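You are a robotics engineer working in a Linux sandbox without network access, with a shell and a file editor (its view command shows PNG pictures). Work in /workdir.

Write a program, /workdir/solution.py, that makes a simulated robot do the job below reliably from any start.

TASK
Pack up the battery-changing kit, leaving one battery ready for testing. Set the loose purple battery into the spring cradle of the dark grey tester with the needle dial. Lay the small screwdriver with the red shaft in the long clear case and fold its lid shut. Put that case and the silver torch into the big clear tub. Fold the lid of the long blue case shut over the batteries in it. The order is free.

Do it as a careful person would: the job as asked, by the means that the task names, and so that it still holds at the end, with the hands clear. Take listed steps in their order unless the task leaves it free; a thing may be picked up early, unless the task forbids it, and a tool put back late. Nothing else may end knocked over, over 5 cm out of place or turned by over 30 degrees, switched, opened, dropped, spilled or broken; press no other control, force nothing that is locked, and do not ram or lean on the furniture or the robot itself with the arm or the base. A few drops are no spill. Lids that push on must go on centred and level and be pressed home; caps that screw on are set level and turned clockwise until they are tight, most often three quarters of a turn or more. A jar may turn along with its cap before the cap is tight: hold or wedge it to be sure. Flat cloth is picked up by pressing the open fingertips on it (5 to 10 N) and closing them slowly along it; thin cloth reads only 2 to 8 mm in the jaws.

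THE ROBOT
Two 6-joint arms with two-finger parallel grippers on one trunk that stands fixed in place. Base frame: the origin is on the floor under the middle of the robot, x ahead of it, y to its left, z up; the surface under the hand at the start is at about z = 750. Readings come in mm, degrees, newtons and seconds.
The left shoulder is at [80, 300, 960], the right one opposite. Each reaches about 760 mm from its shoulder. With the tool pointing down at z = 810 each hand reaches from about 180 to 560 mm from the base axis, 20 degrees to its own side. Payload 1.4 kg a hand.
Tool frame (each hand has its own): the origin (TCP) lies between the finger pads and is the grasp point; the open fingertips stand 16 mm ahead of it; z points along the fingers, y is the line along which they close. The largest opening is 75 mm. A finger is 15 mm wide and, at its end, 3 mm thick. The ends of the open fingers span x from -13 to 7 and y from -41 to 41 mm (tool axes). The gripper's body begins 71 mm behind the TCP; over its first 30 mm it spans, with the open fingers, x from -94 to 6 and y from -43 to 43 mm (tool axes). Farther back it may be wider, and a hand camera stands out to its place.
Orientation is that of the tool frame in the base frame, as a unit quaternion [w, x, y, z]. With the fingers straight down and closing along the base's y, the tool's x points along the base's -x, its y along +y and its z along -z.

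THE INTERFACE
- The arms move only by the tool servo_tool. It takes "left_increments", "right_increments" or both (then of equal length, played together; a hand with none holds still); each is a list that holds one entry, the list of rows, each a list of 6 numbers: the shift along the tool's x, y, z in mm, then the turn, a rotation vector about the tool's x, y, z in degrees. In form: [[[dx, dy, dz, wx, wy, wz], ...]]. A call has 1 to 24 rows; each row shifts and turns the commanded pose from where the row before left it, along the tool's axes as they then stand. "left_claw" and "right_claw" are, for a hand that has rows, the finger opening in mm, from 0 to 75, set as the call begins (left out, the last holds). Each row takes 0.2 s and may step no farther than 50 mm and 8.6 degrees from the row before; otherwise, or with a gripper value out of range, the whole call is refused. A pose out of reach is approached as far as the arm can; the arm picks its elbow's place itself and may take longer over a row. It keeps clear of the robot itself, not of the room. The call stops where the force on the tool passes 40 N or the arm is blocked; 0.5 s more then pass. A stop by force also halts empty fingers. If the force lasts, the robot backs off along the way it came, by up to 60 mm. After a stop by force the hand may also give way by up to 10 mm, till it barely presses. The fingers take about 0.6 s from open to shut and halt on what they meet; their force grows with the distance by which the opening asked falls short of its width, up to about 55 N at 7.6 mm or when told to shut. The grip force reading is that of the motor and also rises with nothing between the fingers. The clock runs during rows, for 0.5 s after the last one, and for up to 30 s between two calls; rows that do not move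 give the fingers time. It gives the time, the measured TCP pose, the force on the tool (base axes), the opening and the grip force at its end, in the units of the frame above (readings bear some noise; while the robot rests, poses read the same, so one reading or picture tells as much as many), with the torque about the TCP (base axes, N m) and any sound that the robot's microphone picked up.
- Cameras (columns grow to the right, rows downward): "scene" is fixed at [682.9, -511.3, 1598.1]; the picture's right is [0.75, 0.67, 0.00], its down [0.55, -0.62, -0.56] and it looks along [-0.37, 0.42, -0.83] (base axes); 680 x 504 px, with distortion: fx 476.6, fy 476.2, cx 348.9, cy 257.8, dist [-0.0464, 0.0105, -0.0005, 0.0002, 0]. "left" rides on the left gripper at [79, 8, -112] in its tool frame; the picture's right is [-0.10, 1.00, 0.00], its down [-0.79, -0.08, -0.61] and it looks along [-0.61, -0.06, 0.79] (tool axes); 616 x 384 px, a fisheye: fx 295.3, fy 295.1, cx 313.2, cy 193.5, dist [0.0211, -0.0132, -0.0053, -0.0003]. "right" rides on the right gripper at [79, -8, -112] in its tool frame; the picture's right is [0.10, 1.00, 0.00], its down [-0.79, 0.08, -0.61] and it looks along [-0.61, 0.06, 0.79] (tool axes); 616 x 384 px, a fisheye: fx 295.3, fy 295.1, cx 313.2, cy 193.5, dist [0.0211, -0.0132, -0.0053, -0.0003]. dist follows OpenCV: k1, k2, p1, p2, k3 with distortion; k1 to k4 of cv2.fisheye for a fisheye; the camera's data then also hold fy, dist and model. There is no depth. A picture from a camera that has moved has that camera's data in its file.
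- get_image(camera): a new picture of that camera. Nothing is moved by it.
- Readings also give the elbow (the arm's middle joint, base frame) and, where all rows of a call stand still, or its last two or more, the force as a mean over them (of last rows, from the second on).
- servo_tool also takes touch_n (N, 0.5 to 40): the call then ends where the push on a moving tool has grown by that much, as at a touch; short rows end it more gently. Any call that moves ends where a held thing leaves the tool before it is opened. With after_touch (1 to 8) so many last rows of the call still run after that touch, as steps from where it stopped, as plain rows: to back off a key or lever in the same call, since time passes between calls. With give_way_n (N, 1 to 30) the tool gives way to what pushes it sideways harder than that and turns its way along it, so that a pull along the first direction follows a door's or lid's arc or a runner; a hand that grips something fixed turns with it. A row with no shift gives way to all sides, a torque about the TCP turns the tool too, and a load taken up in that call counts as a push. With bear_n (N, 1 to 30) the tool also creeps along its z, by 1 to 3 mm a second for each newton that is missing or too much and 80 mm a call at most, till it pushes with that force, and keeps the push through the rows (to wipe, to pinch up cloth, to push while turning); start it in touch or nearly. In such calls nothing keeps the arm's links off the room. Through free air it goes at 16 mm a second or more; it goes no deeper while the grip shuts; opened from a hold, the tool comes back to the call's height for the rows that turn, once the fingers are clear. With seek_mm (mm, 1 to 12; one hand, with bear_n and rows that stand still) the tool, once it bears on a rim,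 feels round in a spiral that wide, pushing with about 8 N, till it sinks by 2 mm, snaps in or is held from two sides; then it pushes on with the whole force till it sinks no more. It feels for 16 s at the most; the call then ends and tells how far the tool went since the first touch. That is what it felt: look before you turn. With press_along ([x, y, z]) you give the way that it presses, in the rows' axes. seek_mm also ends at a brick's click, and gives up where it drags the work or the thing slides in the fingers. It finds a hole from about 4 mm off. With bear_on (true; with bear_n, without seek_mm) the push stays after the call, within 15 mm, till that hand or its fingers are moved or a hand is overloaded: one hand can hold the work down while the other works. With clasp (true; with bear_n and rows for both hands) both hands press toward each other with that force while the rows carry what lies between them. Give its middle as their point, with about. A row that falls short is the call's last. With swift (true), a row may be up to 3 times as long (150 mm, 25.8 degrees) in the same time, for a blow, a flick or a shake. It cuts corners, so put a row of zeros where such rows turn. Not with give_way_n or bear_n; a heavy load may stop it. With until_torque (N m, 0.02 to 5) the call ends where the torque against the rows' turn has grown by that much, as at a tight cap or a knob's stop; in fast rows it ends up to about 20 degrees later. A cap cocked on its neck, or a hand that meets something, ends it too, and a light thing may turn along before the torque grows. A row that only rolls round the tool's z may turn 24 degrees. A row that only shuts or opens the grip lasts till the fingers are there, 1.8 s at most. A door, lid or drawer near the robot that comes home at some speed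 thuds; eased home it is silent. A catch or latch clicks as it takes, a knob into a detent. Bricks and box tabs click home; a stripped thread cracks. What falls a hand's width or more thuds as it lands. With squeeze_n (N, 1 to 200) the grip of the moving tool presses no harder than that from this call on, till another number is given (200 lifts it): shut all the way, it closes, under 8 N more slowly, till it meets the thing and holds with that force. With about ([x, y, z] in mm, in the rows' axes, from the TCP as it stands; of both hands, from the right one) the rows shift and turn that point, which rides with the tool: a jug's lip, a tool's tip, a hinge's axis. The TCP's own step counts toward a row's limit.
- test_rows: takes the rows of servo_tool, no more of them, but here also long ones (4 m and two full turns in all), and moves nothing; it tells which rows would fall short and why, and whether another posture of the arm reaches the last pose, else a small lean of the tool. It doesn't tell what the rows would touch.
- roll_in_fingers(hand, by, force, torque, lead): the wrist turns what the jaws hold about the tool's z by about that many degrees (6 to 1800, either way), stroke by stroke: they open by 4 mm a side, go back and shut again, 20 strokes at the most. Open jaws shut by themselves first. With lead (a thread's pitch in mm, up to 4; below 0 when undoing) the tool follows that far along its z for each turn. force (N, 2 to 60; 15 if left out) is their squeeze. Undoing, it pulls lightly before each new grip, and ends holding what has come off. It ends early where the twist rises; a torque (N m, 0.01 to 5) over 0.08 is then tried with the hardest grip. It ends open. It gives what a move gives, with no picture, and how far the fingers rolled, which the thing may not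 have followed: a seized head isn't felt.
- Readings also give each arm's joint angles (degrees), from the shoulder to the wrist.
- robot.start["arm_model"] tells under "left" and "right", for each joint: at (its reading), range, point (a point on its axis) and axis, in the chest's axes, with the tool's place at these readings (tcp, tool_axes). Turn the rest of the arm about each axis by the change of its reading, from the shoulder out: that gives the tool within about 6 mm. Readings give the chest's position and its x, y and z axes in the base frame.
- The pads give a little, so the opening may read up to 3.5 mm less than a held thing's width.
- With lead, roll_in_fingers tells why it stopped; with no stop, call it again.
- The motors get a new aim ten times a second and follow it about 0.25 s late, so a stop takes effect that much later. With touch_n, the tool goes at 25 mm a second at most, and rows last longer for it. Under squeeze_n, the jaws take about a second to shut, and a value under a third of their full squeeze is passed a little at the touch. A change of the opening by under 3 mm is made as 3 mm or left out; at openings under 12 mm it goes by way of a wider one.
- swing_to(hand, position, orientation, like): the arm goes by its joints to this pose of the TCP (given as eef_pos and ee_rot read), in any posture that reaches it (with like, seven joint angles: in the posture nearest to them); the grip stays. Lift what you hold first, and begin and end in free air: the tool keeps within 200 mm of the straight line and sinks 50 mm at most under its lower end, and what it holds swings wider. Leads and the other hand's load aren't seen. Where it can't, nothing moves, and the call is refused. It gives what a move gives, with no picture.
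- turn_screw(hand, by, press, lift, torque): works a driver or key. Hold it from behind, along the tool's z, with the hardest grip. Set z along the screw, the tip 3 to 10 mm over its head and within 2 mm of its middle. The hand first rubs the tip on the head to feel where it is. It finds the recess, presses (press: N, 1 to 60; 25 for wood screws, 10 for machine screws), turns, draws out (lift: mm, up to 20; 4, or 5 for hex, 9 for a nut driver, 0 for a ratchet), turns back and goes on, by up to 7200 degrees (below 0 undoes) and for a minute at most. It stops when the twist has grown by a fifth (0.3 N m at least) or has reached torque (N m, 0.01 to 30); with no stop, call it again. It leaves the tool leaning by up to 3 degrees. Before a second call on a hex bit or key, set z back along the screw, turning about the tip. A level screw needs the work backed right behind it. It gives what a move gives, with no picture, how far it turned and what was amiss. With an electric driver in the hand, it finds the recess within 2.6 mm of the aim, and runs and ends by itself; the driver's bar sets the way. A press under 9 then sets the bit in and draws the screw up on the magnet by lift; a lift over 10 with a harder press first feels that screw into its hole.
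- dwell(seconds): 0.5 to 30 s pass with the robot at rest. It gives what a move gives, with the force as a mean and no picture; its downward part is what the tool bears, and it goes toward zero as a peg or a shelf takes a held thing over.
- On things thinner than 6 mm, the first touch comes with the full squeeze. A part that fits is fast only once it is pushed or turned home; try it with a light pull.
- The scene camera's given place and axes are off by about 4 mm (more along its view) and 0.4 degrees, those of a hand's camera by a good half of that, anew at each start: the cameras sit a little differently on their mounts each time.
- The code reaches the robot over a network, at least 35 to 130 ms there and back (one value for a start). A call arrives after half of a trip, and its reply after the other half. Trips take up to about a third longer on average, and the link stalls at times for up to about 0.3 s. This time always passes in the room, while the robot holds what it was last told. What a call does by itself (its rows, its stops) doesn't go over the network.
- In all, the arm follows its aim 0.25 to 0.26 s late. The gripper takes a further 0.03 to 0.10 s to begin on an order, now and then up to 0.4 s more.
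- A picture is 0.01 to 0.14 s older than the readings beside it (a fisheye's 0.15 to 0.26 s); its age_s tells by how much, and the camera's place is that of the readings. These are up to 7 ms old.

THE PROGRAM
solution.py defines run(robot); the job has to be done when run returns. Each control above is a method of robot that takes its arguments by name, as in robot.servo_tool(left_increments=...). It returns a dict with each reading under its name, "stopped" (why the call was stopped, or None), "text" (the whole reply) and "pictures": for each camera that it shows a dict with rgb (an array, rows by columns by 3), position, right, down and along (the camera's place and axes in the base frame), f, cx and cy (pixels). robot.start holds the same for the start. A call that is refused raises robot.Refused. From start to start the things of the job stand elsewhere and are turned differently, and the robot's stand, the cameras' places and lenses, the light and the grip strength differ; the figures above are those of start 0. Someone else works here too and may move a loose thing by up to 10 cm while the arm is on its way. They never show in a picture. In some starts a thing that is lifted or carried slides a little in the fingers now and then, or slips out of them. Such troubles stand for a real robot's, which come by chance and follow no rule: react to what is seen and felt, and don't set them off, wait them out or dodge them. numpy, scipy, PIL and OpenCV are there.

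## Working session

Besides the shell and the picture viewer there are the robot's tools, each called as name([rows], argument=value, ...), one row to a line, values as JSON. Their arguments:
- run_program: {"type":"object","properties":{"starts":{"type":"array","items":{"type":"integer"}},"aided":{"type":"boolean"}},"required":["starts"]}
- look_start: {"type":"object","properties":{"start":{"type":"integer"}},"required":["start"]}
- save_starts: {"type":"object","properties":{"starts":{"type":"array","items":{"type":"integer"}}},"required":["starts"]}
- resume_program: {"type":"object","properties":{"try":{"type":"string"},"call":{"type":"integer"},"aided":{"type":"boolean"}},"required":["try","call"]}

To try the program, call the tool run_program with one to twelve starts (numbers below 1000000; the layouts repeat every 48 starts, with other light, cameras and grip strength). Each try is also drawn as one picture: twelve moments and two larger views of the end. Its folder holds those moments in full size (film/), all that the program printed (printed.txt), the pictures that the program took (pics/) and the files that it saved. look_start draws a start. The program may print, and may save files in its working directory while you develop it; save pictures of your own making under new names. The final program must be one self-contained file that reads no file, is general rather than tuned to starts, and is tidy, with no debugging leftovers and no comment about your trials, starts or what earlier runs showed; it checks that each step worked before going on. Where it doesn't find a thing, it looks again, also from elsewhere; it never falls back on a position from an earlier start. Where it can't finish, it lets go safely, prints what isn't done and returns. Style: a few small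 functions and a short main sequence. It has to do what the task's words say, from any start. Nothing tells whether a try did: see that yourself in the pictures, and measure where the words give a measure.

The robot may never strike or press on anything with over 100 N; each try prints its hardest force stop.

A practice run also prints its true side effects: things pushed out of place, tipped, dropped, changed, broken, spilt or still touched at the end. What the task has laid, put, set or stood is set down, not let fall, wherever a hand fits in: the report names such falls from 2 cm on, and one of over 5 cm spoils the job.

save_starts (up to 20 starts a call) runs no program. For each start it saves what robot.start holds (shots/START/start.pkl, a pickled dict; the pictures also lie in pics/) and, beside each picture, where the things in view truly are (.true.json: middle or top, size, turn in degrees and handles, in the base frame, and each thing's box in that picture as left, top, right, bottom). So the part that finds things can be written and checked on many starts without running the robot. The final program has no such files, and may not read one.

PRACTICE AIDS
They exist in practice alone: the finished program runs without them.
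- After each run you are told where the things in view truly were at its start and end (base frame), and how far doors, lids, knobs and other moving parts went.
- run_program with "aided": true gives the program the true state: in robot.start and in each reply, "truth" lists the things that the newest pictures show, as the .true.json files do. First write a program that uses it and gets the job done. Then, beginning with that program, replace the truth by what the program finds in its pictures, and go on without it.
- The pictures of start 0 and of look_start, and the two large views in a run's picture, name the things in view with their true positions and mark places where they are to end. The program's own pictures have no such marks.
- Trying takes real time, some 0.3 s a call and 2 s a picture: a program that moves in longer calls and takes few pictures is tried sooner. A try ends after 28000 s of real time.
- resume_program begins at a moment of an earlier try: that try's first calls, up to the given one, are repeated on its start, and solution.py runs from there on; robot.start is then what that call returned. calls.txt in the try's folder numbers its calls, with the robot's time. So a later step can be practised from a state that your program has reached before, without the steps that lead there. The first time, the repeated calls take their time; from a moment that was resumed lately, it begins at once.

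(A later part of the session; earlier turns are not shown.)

```bash
cd /workdir; wc -l src/*; sed -n 60,220p runs/008_start1/log.txt | cut -c1-260
```

```text
   95 src/a_geometry.py
  100 src/b_chain.py
  199 src/c_views.py
  129 src/d_room.py
   87 src/e_things.py
  117 src/f_finding.py
  107 src/g_arm.py
  103 src/h_bench.py
  166 src/i_carry.py
  147 src/j_steps.py
   21 src/k_main.py
   90 src/z_dev.py
 1361 total
   settled [-0.  -0.1 -0.9 -0.2 -0.  -0.2] lag [-0.1  0.4  0.3 -0.1 -0.1 -0.3]
  #47 t78.2 l (306.0 287.7 824.5) z [  -0.3    0.2 -100. ] F [-0.8  0.   2.1] gap 0.3 0.0 left joints allow a turn about the tool's z of: [190.0, -60.0]
  #48 t81.1 l (383.0 238.6 794.6) z [  -0.5   -0.1 -100. ] F [-3.5  0.8  1.1] gap 0.3 0.0 left joints allow a turn about the tool's z of: [190.0, -50.0]
  #49 t82.1 l (384.8 239.2 789.7) z [   1.1   -0.  -100. ] F [0.5 1.3 3.1] gap 0.3 0.0 left joints allow a turn about the tool's z of: [190.0, -50.0] | heard: click
  #50 t83.0 l (385.0 240.0 789.5) z [   1.    -0.4 -100. ] F [-0.5  0.6  9.4] gap 0.3 0.0 left joints allow a turn about the tool's z of: [190.0, -50.0]
  #51 t84.0 l (384.7 238.5 789.3) z [   1.    -0.4 -100. ] F [-2.   1.4 13.1] gap 0.3 0.1 left joints allow a turn about the tool's z of: [190.0, -50.0]
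  #52 t86.5 l (308.2 285.6 906.1) z [   0.4    0.4 -100. ] F [2.1 0.6 0. ] gap 0.3 0.0 left joints allow a turn about the tool's z of: [190.0, -60.0]
   look 17 (#53) own [0.18, 0.4, 0.15, -0.04, -0.09, -0.06] matches 334 0.3s
   search ['CLEAR_SHUT'] (366.4 248.6 750.0) yaw 57.3 agree 0.84 vis 0.8 moved [ 1.1 -2.1  0.1] 0.1s
== state load_battery at call 53
== load_battery t 86.5 call 53
 approach left battery holding None cost 0.0 goal (550.0 360.2 768.8) x [ 13.1 -97.3 -19.1] z [ -2.5  18.9 -98.2]
  #54 t89.9 l (549.7 355.4 909.3) z [ 17.2  21.3 -96.2] F [-6.2 -1.1 -1.2] gap 25.2 0.1 left joints allow a turn about the tool's z of: [210.0, -20.0]
   look 18 (#55) own [-0.34, -0.22, 0.1, -0.0, -0.03, -0.08] matches 239 0.3s
   search ['BATTERY'] (548.9 365.4 750.0) yaw 97.3 agree 0.78 vis 1.0 moved [-0.4  0.  -0.4] 0.1s
  #56 t92.5 l (551.1 353.9 800.6) z [ -2.7  19.  -98.1] F [-11.7  -1.2   0. ] gap 25.2 0.1 left joints allow a turn about the tool's z of: [30.0, -30.0]
   look 19 (#57) own [-0.29, 0.31, 0.3, 0.04, -0.07, 0.05] matches 153 0.3s
   search ['BATTERY'] (548.9 365.4 750.0) yaw 97.3 agree 0.75 vis 1.0 moved [0. 0. 0.] 0.1s
   settled [ 0.5 -0.3  0.3  0.   0.3 -0.2] lag [-0.1 -0.2  1.1 -0.8  0.3 -0.2]
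  #58 t94.4 l (548.2 359.6 767.0) z [ -3.3  18.5 -98.2] F [-6.5 -1.1  2.2] gap 25.2 0.0 left joints allow a turn about the tool's z of: [40.0, -30.0]
  #59 t95.2 l (548.6 359.0 765.2) z [ -2.6  19.3 -98.1] F [ 1.4 -1.5  1. ] gap 25.2 0.1 left joints allow a turn about the tool's z of: [40.0, -30.0]
  #60 t95.9 l (552.2 359.1 772.7) z [ -2.2  18.8 -98.2] F [ 7.2 -0.4 -1.9] gap 25.2 0.1 left joints allow a turn about the tool's z of: [40.0, -30.0]
  #61 t96.7 l (550.7 359.8 769.0) z [ -2.2  19.  -98.2] F [ 5.8  0.7 -0.6] gap 25.2 0.2 left joints allow a turn about the tool's z of: [40.0, -30.0]
  #62 t97.4 l (550.7 359.3 769.0) z [ -2.2  19.  -98.2] F [ 4.1  0.3 -0.9] gap 25.2 0.1 left joints allow a turn about the tool's z of: [40.0, -30.0]
   settled [ 1.1 -0.9  0.2 -0.  -0.1 -0.3] lag [-0.1 -1.3  1.2 -0.7  0.1  0.1]
  #63 t98.8 l (550.1 359.5 768.1) z [ -2.1  18.9 -98.2] F [ 2.2 -0.3  0.8] gap 13.0 26.7 left joints allow a turn about the tool's z of: [40.0, -30.0]
  #64 t100.8 l (549.1 354.6 909.5) z [ 17.   21.4 -96.2] F [ 7.3  2.1 -0.3] gap 13.0 27.3 left joints allow a turn about the tool's z of: [210.0, -20.0]
 approach left tester holding battery cost 8.5 goal (548.4 211.6 786.3) x [  9.7  86.4 -49.5] z [ 44.  -48.3 -75.7]
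  #65 t106.2 l (529.7 237.3 908.2) z [ 43.8 -43.9 -78.5] F [ 6.1 -0.1  0.1] gap 13.0 27.1 left joints allow a turn about the tool's z of: [40.0, -190.0]
  #66 t107.6 l (533.1 225.8 911.7) z [ 43.8 -48.1 -75.9] F [ 4.3  1.1 -0.5] gap 13.0 27.9 left joints allow a turn about the tool's z of: [30.0, -200.0]
   look 20 (#67) own [0.27, 0.27, 0.2, -0.01, -0.09, 0.01] matches 164 0.2s
   search ['TESTER'] (553.0 211.9 750.0) yaw -91.2 agree 0.99 vis 0.7 moved [-0.5  0.9 -0.5] 0.0s
  #68 t110.0 l (530.9 229.3 806.6) z [ 43.1 -48.1 -76.3] F [ 0.8 -0.6  2.1] gap 13.0 27.6 left joints allow a turn about the tool's z of: [30.0, -200.0]
   look 21 (#69) own [-0.19, 0.07, -0.06, 0.01, -0.01, -0.0] matches 87 0.2s
   search ['TESTER'] (553.5 211.4 750.0) yaw -91.7 agree 0.76 vis 1.0 moved [ 0.5 -0.5 -0.5] 0.2s
  #70 t111.2 l (534.5 226.8 811.4) z [ 42.9 -48.8 -76. ] F [-4.  -0.6  0. ] gap 13.0 27.9 left joints allow a turn about the tool's z of: [30.0, -200.0]
   settled [-0.2 -1.1  0.9  0.3  0.1 -0.2] lag [-0.3  0.2 -0.2 -0.2 -0.8 -0.4]
  #71 t112.8 l (547.5 212.7 785.2) z [ 42.2 -49.  -76.3] F [-5.2  1.6  3.2] gap 13.0 26.9 left joints allow a turn about the tool's z of: [40.0, -200.0]
  #72 t113.5 l (549.0 213.7 786.5) z [ 43.3 -49.1 -75.6] F [ 4.5  0.  -0.5] gap 13.0 27.4 left joints allow a turn about the tool's z of: [40.0, -200.0]
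  #73 t114.3 l (548.7 213.4 785.6) z [ 43.2 -48.6 -76. ] F [ 6.3 -0.4 -2.8] gap 13.0 27.1 left joints allow a turn about the tool's z of: [40.0, -200.0]
  #74 t115.0 l (547.5 212.7 785.3) z [ 42.8 -49.4 -75.7] F [ 4.6  0.8 -1.2] gap 13.0 27.4 left joints allow a turn about the tool's z of: [40.0, -200.0]
  #75 t115.8 l (547.1 213.8 784.2) z [ 43.1 -48.6 -76.1] F [-0.9  0.  -2.8] gap 13.0 27.4 left joints allow a turn about the tool's z of: [40.0, -200.0]
   settled [-1.4  1.5 -2.   0.2  0.2  0.2] lag [ 0.2 -0.7 -0.1 -0.5  0.1  0.2]
   look 22 (#76) own [-0.13, -0.27, 0.23, -0.02, 0.01, 0.01] matches 46 0.2s
  #77 t117.3 l (545.7 224.0 784.4) z [ 42.3 -48.5 -76.5] F [-1.  -1.4 -2.4] gap 13.0 27.6 left joints allow a turn about the tool's z of: [30.0, -200.0]
  #78 t118.1 l (550.6 223.1 788.1) z [ 43.4 -49.1 -75.5] F [-0.4 -0.6 -0.3] gap 13.0 27.5 left joints allow a turn about the tool's z of: [30.0, -200.0]
  #79 t119.0 l (548.6 223.7 786.4) z [ 43.3 -49.2 -75.5] F [ 5.  -0.1 -2.2] gap 13.0 27.5 left joints allow a turn about the tool's z of: [30.0, -200.0]
   settled [-0.1 -0.4  0.2 -0.1 -0.1 -0.1] lag [-0.2 -0.1  0.3 -0.3 -0.2  0.3]
   look 23 (#80) own [0.51, -0.22, 0.44, -0.08, -0.03, 0.03] matches 60 0.2s
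  #81 t121.0 l (554.3 218.4 789.3) z [ 45.9 -20.6 -86.4] F [-6.   2.2  2.7] gap 13.0 28.1 left joints allow a turn about the tool's z of: [30.0, -210.0]
  #82 t121.7 l (554.2 219.6 789.9) z [ 46.4 -20.  -86.3] F [1.  1.4 4.3] gap 13.0 26.7 left joints allow a turn about the tool's z of: [30.0, -210.0]
  #83 t122.5 l (554.6 219.3 789.8) z [ 46.  -20.6 -86.4] F [-0.3 -0.4  6. ] gap 13.0 27.8 left joints allow a turn about the tool's z of: [30.0, -210.0]
   settled [ 5.9  0.5  8.4 -0.1 -1.3 -0. ] lag [ 0.2  1.8  1.1  0.8 -0.3 -0. ]
   look 24 (#84) own [0.33, -0.14, -0.02, -0.03, 0.02, 0.09] matches 105 0.2s
  #85 t123.7 l (549.7 220.8 781.1) z [ 44.3 -19.8 -87.5] F [0.1 0.2 2.8] gap 19.0 0.6 left joints allow a turn about the tool's z of: [30.0, -210.0]
  #86 t125.6 l (531.8 226.5 805.6) z [ 42.7 -20.1 -88.1] F [ 3.6 -1.4 -1.9] gap 19.0 0.0 left joints allow a turn about the tool's z of: [30.0, -210.0]
   look 25 (#87) own [-0.31, -0.74, -0.44, -0.01, -0.0, -0.11] matches 131 0.2s
  #88 t127.0 l (529.8 225.2 803.8) z [ 42.4 -20.1 -88.3] F [ 2.1 -1.  -1.3] gap 0.0 38.3 left joints allow a turn about the tool's z of: [30.0, -210.0]
  #89 t128.1 l (547.4 211.5 797.1) z [ 43.9 -20.5 -87.5] F [-4.2  2.1  0.6] gap 0.0 37.4 left joints allow a turn about the tool's z of: [30.0, -200.0]
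  #90 t128.9 l (548.2 212.5 797.8) z [ 44.4 -20.6 -87.2] F [ 2.2 -0.5  0.5] gap 0.0 37.5 left joints allow a turn about the tool's z of: [30.0, -200.0]
  #91 t129.7 l (545.9 213.4 796.6) z [ 44.1 -19.4 -87.6] F [1.1 0.3 0.1] gap 0.0 37.4 left joints allow a turn about the tool's z of: [30.0, -210.0]
  #92 t130.4 l (546.7 213.1 796.9) z [ 44.  -19.8 -87.6] F [-5.7  1.6  1.3] gap 0.0 37.6 left joints allow a turn about the tool's z of: [30.0, -200.0]
   settled [-0.3  0.4 -0.1  0.3  0.1  0.1] lag [-0.1  0.4 -0.4  0.3 -0.6  0.2]
  #93 t132.4 l (550.8 211.2 788.3) z [ 45.5 -20.7 -86.6] F [-2.  -0.2  3.8] gap 0.0 38.2 left joints allow a turn about the tool's z of: [30.0, -210.0]
  #94 t133.9 l (531.3 226.9 805.7) z [ 43.2 -20.4 -87.9] F [ 1.8 -1.1 -2.4] gap 40.0 0.0 left joints allow a turn about the tool's z of: [30.0, -210.0]
   look 26 (#95) own [0.38, -0.9, -0.09, -0.05, -0.11, -0.14] matches 105 0.2s
  #96 t136.5 l (535.4 226.7 911.6) z [ 44.1 -48.2 -75.7] F [-1.3  0.8 -2.2] gap 40.0 0.0 left joints allow a turn about the tool's z of: [30.0, -200.0]
== state stow_case at call 96
== stow_case t 136.5 call 96
 approach left clear case holding None cost 0.0 goal (366.4 248.6 769.0) x [-54.  -84.2   0. ] z [   0.    0. -100.]
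  #97 t142.6 l (366.0 249.6 907.9) z [   0.6   -0.3 -100. ] F [-0.2 -0.7  1.4] gap 74.9 0.0 left joints allow a turn about the tool's z of: [190.0, -60.0]
   look 27 (#98) own [-0.16, -0.2, 0.06, 0.02, 0.04, -0.07] matches 240 0.3s
   search ['CLEAR_SHUT'] (366.6 248.6 750.0) yaw 57.4 agree 0.80 vis 0.8 moved [0.2 0.  0.1] 0.1s
  #99 t145.2 l (364.8 248.0 800.2) z [  -0.3    0.1 -100. ] F [ 0.1 -0.4  0.4] gap 74.9 0.1 left joints allow a turn about the tool's z of: [190.0, -50.0]
   look 28 (#100) own [-0.36, 0.28, -0.15, 0.08, 0.07, 0.03] matches 97 0.2s
   search ['CLEAR_SHUT'] (369.1 253.4 750.0) yaw 58.0 agree 0.76 vis 0.6 moved [2.5 4.8 0.6] 0.1s
  #101 t146.2 l (368.2 253.5 800.7) z [  -0.7    0.1 -100. ] F [-3.9 -1.1  0.1] gap 74.9 0.2 left joints allow a turn about the tool's z of: [180.0, -60.0]
   settled [-1.  -1.  -0.1  0.1  0.4 -0.5] lag [-0.2  0.4 -0.2 -0.2  0.4 -0. ]
  #102 t147.6 l (370.4 249.6 768.3) z [   0.2   -1.7 -100. ] F [ 0.4 -1.2  1.4] gap 74.9 0.0 left joints allow a turn about the tool's z of: [190.0, -60.0]
  #103 t148.3 l (367.1 254.5 767.4) z [  -0.9   -0.1 -100. ] F [ 3.  -1.  -2.4] gap 74.9 0.1 left joints allow a turn about the tool's z of: [190.0, -60.0]
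  #104 t149.1 l (369.3 252.9 769.6) z [   0.6    0.1 -100. ] F [ 0.8  0.  -0.8] gap 74.9 0.1 left joints allow a turn about the tool's z of: [180.0, -60.0]
   settled [ 0.4  0.4  0.5  0.1 -0.3  0.2] lag [ 0.1 -0.6 -0.1  0.   0.5 -0.1]
  #105 t151.8 l (370.4 253.9 769.7) z [   0.9    0.8 -100. ] F [ 0.2 -0.8  0. ] gap 25.5 27.2 left joints allow a turn about the tool's z of: [180.0, -60.0]
  #106 t152.8 l (370.4 253.3 769.8) z [   0.9    0.8 -100. ] F [ 1.1  0.1 -1.2] gap 74.9 0.1 left joints allow a turn about the tool's z of: [180.0, -60.0]
!! stow_case: the jaws missed the clear case
 approach left clear case holding None cost 0.0 goal (369.1 253.4 769.0) x [-53.  -84.8   0. ] z [   0.    0. -100.]
  #107 t155.9 l (366.1 249.7 906.0) z [   0.2   -0.1 -100. ] F [-0.6  0.9 -2.4] gap 74.9 0.2 left joints allow a turn about the tool's z of: [190.0, -60.0]
  #108 t157.5 l (369.2 253.2 907.1) z [  -0.2    0.2 -100. ] F [-3.2 -1.2 -0.4] gap 74.9 0.0 left joints allow a turn about the tool's z of: [180.0, -60.0]
   look 29 (#109) own [0.04, 0.02, -0.12, 0.01, -0.01, -0.02] matches 306 0.3s
   search ['CLEAR_SHUT'] (369.8 257.8 750.0) yaw 57.7 agree 0.54 vis 0.8 moved [ 0.7  4.4 -0.3] 0.1s
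  #110 t160.1 l (368.1 258.9 800.3) z [  -0.4    0.1 -100. ] F [ 0.3 -0.2  2.5] gap 74.9 0.0 left joints allow a turn about the tool's z of: [180.0, -60.0]
   look 30 (#111) own [-0.18, -0.22, -0.08, 0.03, 0.09, -0.06] matches 135 0.2s
   search ['CLEAR_SHUT'] (360.8 285.5 750.0) yaw 57.8 agree 0.68 vis 0.4 moved [-9.  27.7  0.1] 0.1s
!! stow_case: the clear case has been moved
 approach left clear case holding None cost 0.0 goal (360.8 285.5 769.0) x [-53.3 -84.6   0. ] z [   0.    0. -100.]
  #112 t163.6 l (368.4 254.3 906.8) z [   0.    -0.1 -100. ] F [-2.3  0.2 -1.6] gap 74.9 0.0 left joints allow a turn about the tool's z of: [190.0, -60.0]
  #113 t165.2 l (360.7 286.4 906.2) z [   0.     0.1 -100. ] F [ 4.3 -0.6 -0.4] gap 74.9 0.1 left joints allow a turn about the tool's z of: [180.0, -60.0]
   look 31 (#114) own [0.05, 0.26, 0.33, -0.01, -0.03, -0.08] matches 306 0.3s
   search ['CLEAR_SHUT'] (159.3 412.8 750.0) yaw 89.4 agree 0.54 vis 0.8 moved [-201.5  127.3   31.6] 0.1s
!! stow_case: the clear case has been moved
== state stow_torch at call 114
== stow_torch t 165.2 call 114
 approach right torch holding None cost 1.9 goal (248.3 -24.5 770.5) x [   0.7 -100.     0. ] z [ 20.8   0.2 -97.8]
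  #115 t169.0 l (178.4 615.7 932.2) z [  3.    5.7 -99.8] F [-1.2 -5.3 -0.8] gap 74.9 0.0 left joints allow a turn about the tool's z of: [120.0, -120.0]
  #116 t174.4 r (241.0 -24.6 909.8) z [ 20.6   0.5 -97.9] F [0.6 3.3 0.4] gap 46.0 0.1 right joints allow a turn about the tool's z of: [150.0, -90.0]
   look 32 (#117) own [-0.15, 0.06, -0.08, -0.01, 0.03, 0.04] matches 23 0.2s
   search ['TORCH'] (249.4 -2.7 750.0) yaw 91.7 agree 0.66 vis 1.0 moved [0.6 1.8 1.3] 0.2s
  #118 t176.9 r (242.2 -24.5 802.6) z [ 21.    0.4 -97.8] F [0.7 0.2 0.7] gap 46.0 0.0 right joints allow a turn about the tool's z of: [150.0, 0.0]
   look 33 (#119) own [0.15, -0.1, -0.13, -0.05, 0.0, 0.01] matches 19 0.2s
   search ['TORCH'] (247.7 1.7 750.0) yaw 91.1 agree 0.61 vis 0.8 moved [-1.7  4.4 -0.6] 0.2s
  #120 t178.1 r (239.7 -20.9 800.6) z [ 20.6  -0.6 -97.9] F [ 0.7 -1.4 -0.8] gap 46.0 0.1 right joints allow a turn about the tool's z of: [150.0, 0.0]
  #121 t178.8 r (242.4 -16.8 802.0) z [ 21.    1.2 -97.8] F [ 0.5 -0.1 -0.4] gap 46.0 0.0 right joints allow a turn about the tool's z of: [150.0, 0.0]
  #122 t179.6 r (240.8 -18.6 801.1) z [ 20.7   0.1 -97.8] F [ 0.6 -2.9  0.4] gap 46.0 0.2 right joints allow a turn about the tool's z of: [150.0, 0.0]
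   settled [ 0.1 -0.2 -0.6 -0.2  0.  -0.1] lag [ 0.2 -0.1  0.1  0.3 -0.1 -0.1]
  #123 t180.9 r (246.9 -20.1 769.9) z [ 20.9  -0.1 -97.8] F [-1.9 -2.   8. ] gap 46.0 0.1 right joints allow a turn about the tool's z of: [30.0, 0.0]
  #124 t181.7 r (246.8 -18.9 770.4) z [ 20.3  -0.2 -97.9] F [-2.8 -3.8  2.8] gap 46.0 0.2 right joints allow a turn about the tool's z of: [30.0, 0.0]
   settled [-0.7 -0.5 -0.  -0.4  0.3  0.3] lag [-0.2  0.4 -0.2 -0.6 -0.2 -0.2]
  #125 t183.2 r (248.5 -17.7 770.2) z [ 20.6   0.6 -97.9] F [-1.8 -0.4  1.8] gap 28.6 29.0 right joints allow a turn about the tool's z of: [30.0, 0.0]
  #126 t185.2 r (239.5 -27.9 907.2) z [ 19.8  -1.3 -98. ] F [ 1.2 -1.7 -5.3] gap 28.6 28.5 right joints allow a turn about the tool's z of: [150.0, -90.0]
 approach right tub holding torch cost 0.0 goal (406.7 -50.5 777.6) x [-100.     1.    -0.2] z [   0.2   -0.  -100. ]
  #127 t189.0 r (407.5 -51.4 905.3) z [  -0.4   -0.7 -100. ] F [-6.1 -3.2 -3.8] gap 28.6 28.5 right joints allow a turn about the tool's z of: [80.0, -160.0]
   look 34 (#128) own [-0.01, 0.06, 0.04, 0.04, -0.05, 0.05] matches 89 0.2s
   search ['TUB'] (434.4 -9.6 750.0) yaw -91.7 agree 0.41 vis 0.7 moved [ 7.9 -1.  -1.2] 0.2s
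!! stow_torch: the tub is not to be seen where it was
 approach right tub holding torch cost 0.0 goal (406.7 -50.5 777.6) x [-100.     1.    -0.2] z [   0.2   -0.  -100. ]
  #129 t191.0 r (402.1 -52.2 902.6) z [  -2.3   -1.6 -100. ] F [-0.1 -0.3 -2.9] gap 28.6 28.1 right joints allow a turn about the tool's z of: [80.0, -160.0]
   look 35 (#130) own [-0.1, 0.02, -0.47, 0.0, 0.03, 0.02] matches 140 0.2s
   search ['TUB'] (427.1 -7.5 750.0) yaw -93.9 agree 0.28 vis 0.7 moved [ 0.6  1.2 -3.3] 0.2s
!! stow_torch: the tub is not to be seen where it was
 approach right tub holding torch cost 0.0 goal (406.7 -50.5 777.6) x [-100.     1.    -0.2] z [   0.2   -0.  -100. ]
  #131 t193.1 r (407.1 -50.1 907.0) z [   0.2   -0.3 -100. ] F [ 3.6  1.5 -1.7] gap 28.6 28.1 right joints allow a turn about the tool's z of: [80.0, -160.0]
   look 36 (#132) own [-0.4, -0.2, -0.45, -0.05, 0.05, 0.06] matches 171 0.2s
   search ['TUB'] (427.6 -8.1 750.0) yaw -93.7 agree 0.30 vis 0.7 moved [ 1.1  0.5 -3.2] 0.2s
!! stow_torch: the tub is not to be seen where it was
== state shut_blue_case at call 132
== shut_blue_case t 193.1 call 132
 approach right blue case holding torch cost 0.0 goal (463.0 -277.9 832.8) x [-99.8  -6.6   0. ] z [   0.    0. -100.]
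  #133 t196.2 r (461.8 -281.8 902.4) z [  -0.7   -0.8 -100. ] F [11.   0.6 -1.2] gap 28.6 28.0 right joints allow a turn about the tool's z of: [120.0, -120.0]
   look 37 (#134) own [-0.15, -0.11, 0.25, 0.11, 0.14, -0.11] matches 106 0.2s
   search ['BLUE_OPEN'] (386.3 -276.7 750.0) yaw -90.3 agree 0.61 vis 0.8 moved [-0.6  0.7  0.1] 0.3s
  #135 t198.1 r (458.9 -277.9 864.8) z [  -1.8   -0.3 -100. ] F [ 1.4 -0.9  1.7] gap 28.6 26.9 right joints allow a turn about the tool's z of: [120.0, -120.0]
  #136 t198.8 r (457.9 -279.3 865.7) z [  -1.9   -0.2 -100. ] F [4.9 0.  2.3] gap 28.6 27.2 right joints allow a turn about the tool's z of: [120.0, -120.0]
  #137 t199.6 r (457.6 -279.3 865.0) z [  -2.    -0.3 -100. ] F [ 1.8 -0.5  1.1] gap 28.6 27.2 right joints allow a turn about the tool's z of: [120.0, -120.0]
  #138 t200.3 r (457.7 -279.1 865.1) z [  -1.8   -0.3 -100. ] F [ 1.6 -1.   0.6] gap 28.6 27.1 right joints allow a turn about the tool's z of: [120.0, -120.0]
  #139 t201.1 r (459.2 -278.9 865.2) z [  -1.2   -0.2 -100. ] F [-5.8 -0.5 -1.6] gap 28.6 27.3 right joints allow a turn about the tool's z of: [120.0, -120.0]
   settled [-3.2 -1.8  0.7 -0.1  0.7 -0.2] lag [ 0.3  0.  -0.6 -1.2 -0.6  0.6]
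  #140 t202.7 r (459.3 -278.0 825.0) z [  -2.2   -0.1 -100. ] F [ 1.6  0.1 -0.8] gap 28.3 31.7 right joints allow a turn about the tool's z of: [120.0, -120.0]
  #141 t205.7 r (368.3 -276.5 800.9) z [   1.9    0.1 -100. ] F [ 4.  -0.6  6.4] gap 28.3 31.2 right joints allow a turn about the tool's z of: [120.0, -120.0]
  #142 t206.7 r (366.6 -277.1 795.6) z [   2.5    0.1 -100. ] F [-2.7 -0.4 10.3] gap 28.3 31.0 right joints allow a turn about the tool's z of: [120.0, -120.0]
  #143 t207.6 r (365.9 -277.2 792.4) z [   1.9   -0.3 -100. ] F [ 0.6 -1.2 11.5] gap 28.1 30.5 right joints allow a turn about the tool's z of: [120.0, -120.0] | heard: click
  #144 t208.6 r (365.8 -278.1 791.9) z [   1.9   -0.2 -100. ] F [-3.5 -0.5 15. ] gap 28.3 31.7 right joints allow a turn about the tool's z of: [120.0, -120.0]
  #145 t211.3 r (460.6 -278.4 901.2) z [  -1.3    0.2 -100. ] F [-6.3 -0.9 -3. ] gap 28.3 30.9 right joints allow a turn about the tool's z of: [120.0, -120.0]
   look 38 (#146) own [0.11, -0.22, 0.06, 0.03, -0.05, 0.07] matches 168 0.2s
   search ['BLUE_SHUT'] (388.4 -277.0 750.0) yaw -90.2 agree 0.77 vis 0.5 moved [ 2.1 -0.3  0.1] 0.1s
end t 211.3 cpu 24.173912125
```

```bash
cd /workdir; cat src/a_geometry.py src/b_chain.py src/c_views.py
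```

```text
"""Packs up the battery-changing kit and leaves one battery in the tester.

Lengths are in mm, angles in degrees, poses are 4 x 4 matrices in the base frame.
"""
import functools
import itertools
from typing import NamedTuple

import cv2
import numpy as np
from scipy import sparse
from scipy.optimize import least_squares, minimize
from scipy.spatial import cKDTree
from scipy.spatial.transform import Rotation

TABLE = 750.0
X, Y, Z = np.eye(3)
inv, norm = np.linalg.inv, np.linalg.norm


class Trouble(Exception):
    """A step did not work out; the message says how."""


# ---------------------------------------------------------------- geometry

def turn(vector):
    """The pose that turns by a rotation vector."""
    result = np.eye(4)
    result[:3, :3] = cv2.Rodrigues(np.radians(np.asarray(vector, float)))[0]
    return result


def shift(vector):
    result = np.eye(4)
    result[:3, 3] = vector
    return result


def step_pose(step):
    return shift(step[:3]) @ turn(step[3:])


def angles(pose):
    """The rotation vector of a pose."""
    return np.degrees(Rotation.from_matrix(pose[:3, :3]).as_rotvec())


def difference(pose, other):
    """The shift and the turn, along the base's axes, that lead from other to pose."""
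    return np.r_[pose[:3, 3] - other[:3, 3], angles(pose[:3, :3] @ other[:3, :3].T)]


def nudged(pose, change):
    """The pose after a shift and a turn along the base's axes; undoes difference."""
    result = turn(change[3:]) @ pose
    result[:3, 3] = pose[:3, 3] + change[:3]
    return result


def frame(axes, origin):
    u, _, v = np.linalg.svd(np.array(axes, float).T)
    result = shift(origin)
    result[:3, :3] = u @ v
    return result


def apply(pose, points):
    return np.asarray(points) @ pose[:3, :3].T + pose[:3, 3]


def flat_pose(x, y, yaw):
    """The pose of a thing that lies on the table."""
    return shift([x, y, TABLE]) @ turn(yaw * Z)


def heading(vector):
    return np.degrees(np.arctan2(vector[1], vector[0]))


def unit(vectors):
    return vectors / norm(vectors, axis=-1, keepdims=True)


def lattice(xs, ys, zs):
    return np.stack(np.meshgrid(xs, ys, zs, indexing="ij"), -1).reshape(-1, 3).astype(float)


def between(start, end, pace, turn_pace=6.0):
    """Poses on the straight line from start to end, the last one being end."""
    change = difference(end, start)
    count = int(np.ceil(max(norm(change[:3]) / pace, norm(change[3:]) / turn_pace, 1)))
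    return [nudged(start, change * (i + 1) / count) for i in range(count)]


# ---------------------------------------------------------------- the arm's model

WRIST = np.array([-44, 0, -166])


class Chain:
    """One arm's kinematics, as read from the motors and as it truly stands.

    errors holds the joints' zero errors (6), the camera's shift and turn on its mount (6)
    and the shift and lean of the arm's foot (6).
    """
    ERROR_SPREAD = np.array([1, 1, 1, 3, 2, 2, 0.5, 0.5, 0.8, 0.3, 0.3, 0.3, 10, 10, 6, 0.5, 1, 0.1])
    SAG = np.array([0, 0.04, 0.13, 0.55, 0.8, 0])       # degrees for each N m
    MASSES = np.array([0, 1.3, 1.0, 0.35, 0.35, 0.7])   # kg, of the link after each joint
    PLAY = np.array([0.1, 0.04, 0, 0, 0.05, 0.04])      # degrees that a link trails its motor

    def __init__(self, start, side):
        model = start["arm_model"][side]
        chest = frame(start["chest axes"], start["chest position"])
        self.used = [i for i, axis in enumerate(model["axis"]) if np.any(axis)]
        self.home = np.array(model["at"])[self.used]
        self.limits = np.array(model["range"])[self.used]
        self.points = apply(chest, np.array(model["point"])[self.used])
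        self.axes = np.array(model["axis"])[self.used] @ chest[:3, :3].T
        self.axes /= norm(self.axes, axis=1, keepdims=True)
        self.tool = chest @ frame(model["tool_axes"], model["tcp"])
        self.mount = inv(self.tool) @ camera_pose(start["pictures"][side])
        self.errors, self.likely_errors = np.zeros(18), np.zeros(18)

    def forward(self, joints):
        """The tool's pose and each joint's point and axis."""
        pose, points, axes = np.eye(4), [], []
        for point, axis, angle in zip(self.points, self.axes, joints - self.home):
            points.append(pose[:3, :3] @ point + pose[:3, 3])
            axes.append(pose[:3, :3] @ axis)
            link = turn(axis * angle)
            link[:3, 3] = point - link[:3, :3] @ point
            pose = pose @ link
        return pose @ self.tool, np.array(points), np.array(axes)

    def inverse(self, pose, seed):
        """The joint angles nearest to seed that give the pose, and how far they miss it."""
        joints, weight = np.array(seed, float), np.array([1, 1, 1, 200, 200, 200])
        for _ in range(30):
            now, points, axes = self.forward(joints)
            turn_left = cv2.Rodrigues(pose[:3, :3] @ now[:3, :3].T)[0].ravel()
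            miss = np.r_[pose[:3, 3] - now[:3, 3], turn_left] * weight
            if norm(miss) < 0.02:
                break
            slope = np.vstack([np.cross(axes, now[:3, 3] - points).T, axes.T]) * weight[:, None]
            step = np.degrees(np.linalg.solve(slope.T @ slope + 9 * np.eye(6), slope.T @ miss))
            joints = np.clip(joints + step / max(1, abs(step).max() / 25), *self.limits.T)
        return joints, norm(miss)

    def sag(self, joints):
        """How far each joint gives under the arm's own weight."""
        tool, points, axes = self.forward(joints)
        centres = np.array([points[0], points[1:3].mean(0), points[2:4].mean(0), points[3],
                            points[4], apply(tool, [-43, 0, -90])])
        moments = [self.MASSES[i:] @ (centres[i:] - points[i]) for i in range(6)]
        return self.SAG * np.sum(np.cross(moments, -0.00981 * Z) * axes, 1)

    def lean(self, errors):
        return shift(self.points[0]) @ step_pose(errors[12:]) @ shift(-self.points[0])

    def true_pose(self, links, errors):
        """The tool's true pose; links are the motors' angles with sag and play added."""
        return self.lean(errors) @ self.forward(links + errors[:6])[0]

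    def true_mount(self, errors):
        return step_pose(errors[6:12]) @ self.mount

    def true_camera(self, links, errors):
        return self.true_pose(links, errors) @ self.true_mount(errors)

    def motors_for(self, pose, seed=None):
        """The motors' angles that truly give the pose, and how far they miss it."""
        if seed is None:
            bearing = heading(apply(pose, WRIST) - self.points[0])
            roll = (heading(-pose[:3, 0]) - bearing + 180) % 360 - 180
            seed = [bearing * self.axes[0, 2], 40, 90, 30, 90, roll * self.axes[5, 2]]
        links, miss = self.inverse(inv(self.lean(self.errors)) @ pose, seed)
        return links - self.errors[:6] - self.sag(links), miss

    def may_reach(self, poses):
        """A quick test, for an array of poses, of the elbow's stretch and the wrist's roll."""
        wrists = poses[:, :3, :3] @ WRIST + poses[:, :3, 3] - self.points[0]
        outward = unit(wrists * [1, 1, 0])
        across = np.cross(Z, outward)
        last_links = unit(poses[:, :3, 2] - across * np.sum(across * poses[:, :3, 2], 1, keepdims=True))
        stretch = norm(wrists - 74 * last_links - 20 * outward - 41 * Z, axis=1)
        return (stretch < 510) & (np.sum(across * poses[:, :3, 1], 1) > -0.5)

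    def reaches(self, pose):
        """The motors' angles for a pose that leaves the elbow bent and no joint at its end, else None."""
        if not self.may_reach(pose[None])[0]:
            return None
        motors, miss = self.motors_for(pose)
        spare = np.minimum(motors - self.limits[:, 0], self.limits[:, 1] - motors)
        return motors if miss < 0.2 and spare.min() > 4 and motors[2] > 42 else None
# ---------------------------------------------------------------- pictures

def camera_pose(picture):
    return frame([picture["right"], picture["down"], picture["along"]], picture["position"])


def sample(image, pixels, border=0):
    """The image's values at an array of pixels of any shape."""
    flat = pixels.reshape(-1, 2).astype(np.float32)
    padded = np.pad(flat, ((0, -len(flat) % 1024), (0, 0))).reshape(-1, 1024, 2)
    values = cv2.remap(image, padded, None, cv2.INTER_LINEAR, borderValue=(border,) * 4)
    return values.reshape(-1, *image.shape[2:])[:len(flat)].reshape(pixels.shape[:-1] + image.shape[2:])


def blur(image, sigma):
    return cv2.GaussianBlur(image, (0, 0), sigma)


class View:
    """A picture with the best estimate of where it was taken from."""

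    def __init__(self, picture, chain=None, links=None, gap=75):
        self.lens, self.chain, self.links = picture, chain, links
        self.pose = self.given = camera_pose(picture)
        self.own_error = np.zeros(6)
        self.grain = None
        self.measure_colours(np.asarray(picture["rgb"], np.float32))
        self.clear = self.past_hand(gap) if chain else np.ones_like(self.red)

    def measure_colours(self, rgb):
        """Takes colours relative to the table's wood, which cancels the colour cast.

        red, blue and light are log ratios; shadows do not show in the first two.
        """
        logs = np.log(blur(rgb, 1.0) + 3)
        tints = np.dstack([logs[..., 0] - logs[..., 1], logs[..., 2] - logs[..., 1], logs[..., 1]])
        wood = np.median(tints[cv2.inRange(tints, (-0.1, -1, 3), (0.4, -0.22, 6)) > 0], 0)
        self.tints = tints - wood
        self.red, self.blue, self.light = np.moveaxis(self.tints, 2, 0)
        relative = (rgb + 3) / np.exp(wood[2] + np.float32([wood[0], 0, wood[1]]))
        self.rgb, self.channels = rgb, np.dstack([relative, self.blue - self.red])

    def past_hand(self, gap):
        """Marks the pixels that are hidden neither by the hand nor by the lens's rim."""
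        rows, cols = np.indices(self.red.shape)
        clear = (np.hypot(cols - self.lens["cx"], rows - self.lens["cy"]) < 300).astype(np.float32)
        sections = [lattice([back, front], [gap / 2, gap / 2 + thick], [z]) for z, back, front, thick in FINGER]
        pieces = [np.vstack(pair) * [1, side, 1] for pair in zip(sections, sections[1:]) for side in (-1, 1)]
        for piece in pieces + [lattice([-92, 8], np.linspace(-55, 55, 9), [-58, -85])]:
            pixels = self.project(piece, self.chain.true_mount(self.chain.errors))
            cv2.fillConvexPoly(clear, cv2.convexHull(np.int32(pixels + 0.5)), 0)
        return cv2.erode(clear, np.ones((5, 5)))

    def project(self, points, pose=None):
        x, y, z = np.moveaxis(apply(inv(self.pose if pose is None else pose), points), -1, 0)
        k, radius = self.lens["dist"], np.hypot(x, y) + 1e-9
        if self.lens.get("model") == "fisheye":
            angle = np.arctan2(radius, z).clip(0, 1.5)
            scale = angle * np.polyval([k[3], k[2], k[1], k[0], 1], angle ** 2) / radius
            u, v = x * scale, y * scale
        else:
            x, y = x / np.maximum(z, radius / 2), y / np.maximum(z, radius / 2)
            square = x * x + y * y
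            scale = np.polyval([k[4], k[1], k[0], 1], square)
            u = x * scale + 2 * k[2] * x * y + k[3] * (square + 2 * x * x)
            v = y * scale + 2 * k[3] * x * y + k[2] * (square + 2 * y * y)
        return np.stack([self.lens["f"] * u + self.lens["cx"], self.lens["fy"] * v + self.lens["cy"]], -1)


def find_fingertips(chain, views):
    """Takes the camera's shift on its mount from where the dark, open fingertips show."""
    brightest, found = np.max([view.channels[..., 0] for view in views], 0), []
    for expected in views[0].project(FINGER_MARKS, chain.mount):
        pixels = lattice(np.arange(-22, 22, 0.25), np.arange(-24, 26, 0.25), [0])[:, :2].reshape(176, -1, 2) + expected
        count, labels, stats, _ = cv2.connectedComponentsWithStats(np.uint8(sample(brightest, pixels) < 0.72))
        finger = pixels[labels == 1 + stats[1:, 4].argmax()] if count > 1 else pixels[0]
        found.append(finger[finger[:, 1] < finger[:, 1].min() + 5].mean(0))
    fit = least_squares(lambda moved: (views[0].project(FINGER_MARKS - moved, chain.mount) - found).ravel(), np.zeros(3))
    if norm(fit.fun) < 3 and norm(fit.x) < 12:
        chain.errors[6:9] = chain.likely_errors[6:9] = fit.x


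# ---------------------------------------------------------------- calibration on the table's grain

CELL = 1.5
TABLE_CELLS = lattice(np.arange(160, 900, CELL), np.arange(-800, 800, CELL), [TABLE]).reshape(-1, 1067, 3)


def map_grain(view):
    """Lays the wood's fine pattern out on the table's plane, leaving out things and shadows' edges."""
    grey = np.log(view.rgb.mean(2) + 8)
    smooth = blur(grey, 2.0)
    edge = np.hypot(cv2.Sobel(smooth, -1, 1, 0), cv2.Sobel(smooth, -1, 0, 1)) / 8 > 0.025
    wood = (abs(blur(view.red, 1.5)) < 0.16) & (abs(blur(view.blue, 1.5) + 0.18) < 0.3) & (view.light > -1.3)
    wood = cv2.erode((wood & ~edge) * view.clear, np.ones((5, 5)))
    pixels, offsets = view.project(TABLE_CELLS), TABLE_CELLS - view.pose[:3, 3]
    steep = norm(offsets[..., :2], axis=-1) < 2 * (view.pose[2, 3] - TABLE)
    mask = ((sample(wood, pixels) > 0.9) & steep).astype(np.float32)
    values = sample(grey, pixels) * mask
    fine, coarse = (blur(values, s / CELL) / (blur(mask, s / CELL) + 1e-4) for s in (1.3, 6))
    view.grain = np.tanh((fine - coarse) / 0.025) * mask, cv2.blur(mask, (41, 41)), view.pose


def peak_offset(before, peak, after):
    return (after - before) / (2 * (2 * peak - before - after) + 1e-9)


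def match_grain(one, other, reach, half=20):
    """Pairs of rays, each in its camera's axes, that meet the same patch of the table."""
    (first, first_cover, first_pose), (second, second_cover, second_pose) = one.grain, other.grain
    cells = int(reach / CELL)
    rim, pairs = half + cells, []
    shared = (first_cover > 0.65) & (second_cover > 0.5)
    for i, j in np.argwhere(shared[rim:-rim:half, rim:-rim:half]) * half + rim:
        scores = cv2.matchTemplate(second[i - rim:i + rim + 1, j - rim:j + rim + 1],
                                   first[i - half:i + half + 1, j - half:j + half + 1], cv2.TM_CCORR_NORMED)
        _, best, _, (col, row) = cv2.minMaxLoc(scores)
        if best > 0.35 and 0 < row < 2 * cells and 0 < col < 2 * cells:
            moved = [row - cells + peak_offset(*scores[row - 1:row + 2, col]),
                     col - cells + peak_offset(*scores[row, col - 1:col + 2]), 0]
            pairs.append([apply(inv(first_pose), TABLE_CELLS[i, j]),
                          apply(inv(second_pose), TABLE_CELLS[i, j] + CELL * np.array(moved))])
    return np.reshape(pairs, (-1, 2, 3))


def meet_table(poses, rays):
    """Where rays meet the table, and how that moves with a shift and a turn of their camera."""
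    along = np.einsum("nij,nj->ni", poses[:, :3, :3], rays)
    along *= ((TABLE - poses[:, 2, 3]) / along[:, 2])[:, None]
    by_shift = np.concatenate([np.tile(np.eye(2), (len(rays), 1, 1)), -along[:, :2, None] / along[:, 2:, None]], 2)
    by_turn = np.radians(np.cross(along[:, None], by_shift))
    return (poses[:, :3, 3] + along)[:, :2], np.concatenate([by_shift, by_turn], 2)


class Calibration:
    """Finds the arms' errors and the cameras' true poses that make all pictures agree on the table."""
    OWN_SPREAD = {"scene": np.array([5, 5, 5, 0.4, 0.4, 0.4]), "hand": np.array([0.5, 0.5, 0.5, 0.1, 0.1, 0.1])}
    RECENT = 8

    def __init__(self, chains, survey):
        self.chains, self.survey, self.views = chains, survey, list(survey)
        for reach in (54, 24, 9):
            for view in survey:
                self.place(view)
                map_grain(view)
            self.matches = {pair: match_grain(*pair, reach) for pair in itertools.combinations(survey, 2)}
            self.solve(np.geomspace(reach / 2, max(1, reach / 15), 8))

    def place(self, view):
        base = view.chain.true_camera(view.links, view.chain.errors) if view.chain else view.given
        view.pose = nudged(base, view.own_error)

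    def add(self, view):
        self.place(view)
        map_grain(view)
        self.views = self.survey + self.views[len(self.survey):][-self.RECENT:]
        self.matches = {pair: rays for pair, rays in self.matches.items() if set(pair) <= set(self.views)}
        for old in sorted(self.views, key=lambda old: np.sum((view.grain[1] > 0.65) & (old.grain[1] > 0.5)))[-6:]:
            self.matches[view, old] = match_grain(view, old, 9)
        self.views.append(view)
        self.solve([3, 1.5, 1])

    def pose_slopes(self):
        """How each view's pose changes with the unknowns: the arms' errors, then each view's own."""
        count = len(self.views)
        slopes = np.hstack([np.zeros((6 * count, 36)), np.eye(6 * count)])
        for i, view in enumerate(self.views):
            if view.chain:
                chain, column = view.chain, 18 * self.chains.index(view.chain)
                poses = [chain.true_camera(view.links, chain.errors + e) for e in 0.01 * np.eye(19, 18)]
                slopes[6 * i:6 * i + 6, column:column + 18] = np.transpose(
                    [difference(pose, poses[-1]) / 0.01 for pose in poses[:-1]])
        return slopes

    def solve(self, tolerances):
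        rays = np.concatenate(list(self.matches.values()))
        owners = np.concatenate([np.tile([self.views.index(view) for view in pair], (len(matches), 1))
                                 for pair, matches in self.matches.items()])
        columns = np.broadcast_to(6 * owners[:, None, :, None] + np.arange(6), (len(rays), 2, 2, 6)).ravel()
        spreads = np.concatenate([chain.ERROR_SPREAD for chain in self.chains] +
                                 [self.OWN_SPREAD["hand" if view.chain else "scene"] for view in self.views])
        likely = np.concatenate([chain.likely_errors for chain in self.chains] + [np.zeros(6 * len(self.views))])
        slopes = self.pose_slopes()
        for tolerance in tolerances:
            poses = np.array([view.pose for view in self.views])
            (a, by_a), (b, by_b) = (meet_table(poses[owners[:, k]], rays[:, k]) for k in (0, 1))
            weight = 1 / (1 + np.sum((a - b) ** 2, 1) / tolerance ** 2) / max(tolerance / 2, 1)
            entries = np.stack([by_a, -by_b], 2) * weight[:, None, None, None]
            jacobian = sparse.csr_matrix((entries.ravel(), (np.arange(2 * len(rays)).repeat(12), columns)),
                                         (2 * len(rays), len(slopes)))
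            state = np.concatenate([c.errors for c in self.chains] + [v.own_error for v in self.views])
            normal = slopes.T @ (jacobian.T @ jacobian).toarray() @ slopes + np.diag(spreads ** -2.0)
            pull = slopes.T @ (jacobian.T @ ((a - b) * weight[:, None]).ravel()) + (state - likely) / spreads ** 2
            state -= np.linalg.solve(normal, pull)
            for chain, errors in zip(self.chains, state[:36].reshape(2, 18)):
                chain.errors = errors
            for view, error in zip(self.views, state[36:].reshape(-1, 6)):
                view.own_error = error
                self.place(view)
```

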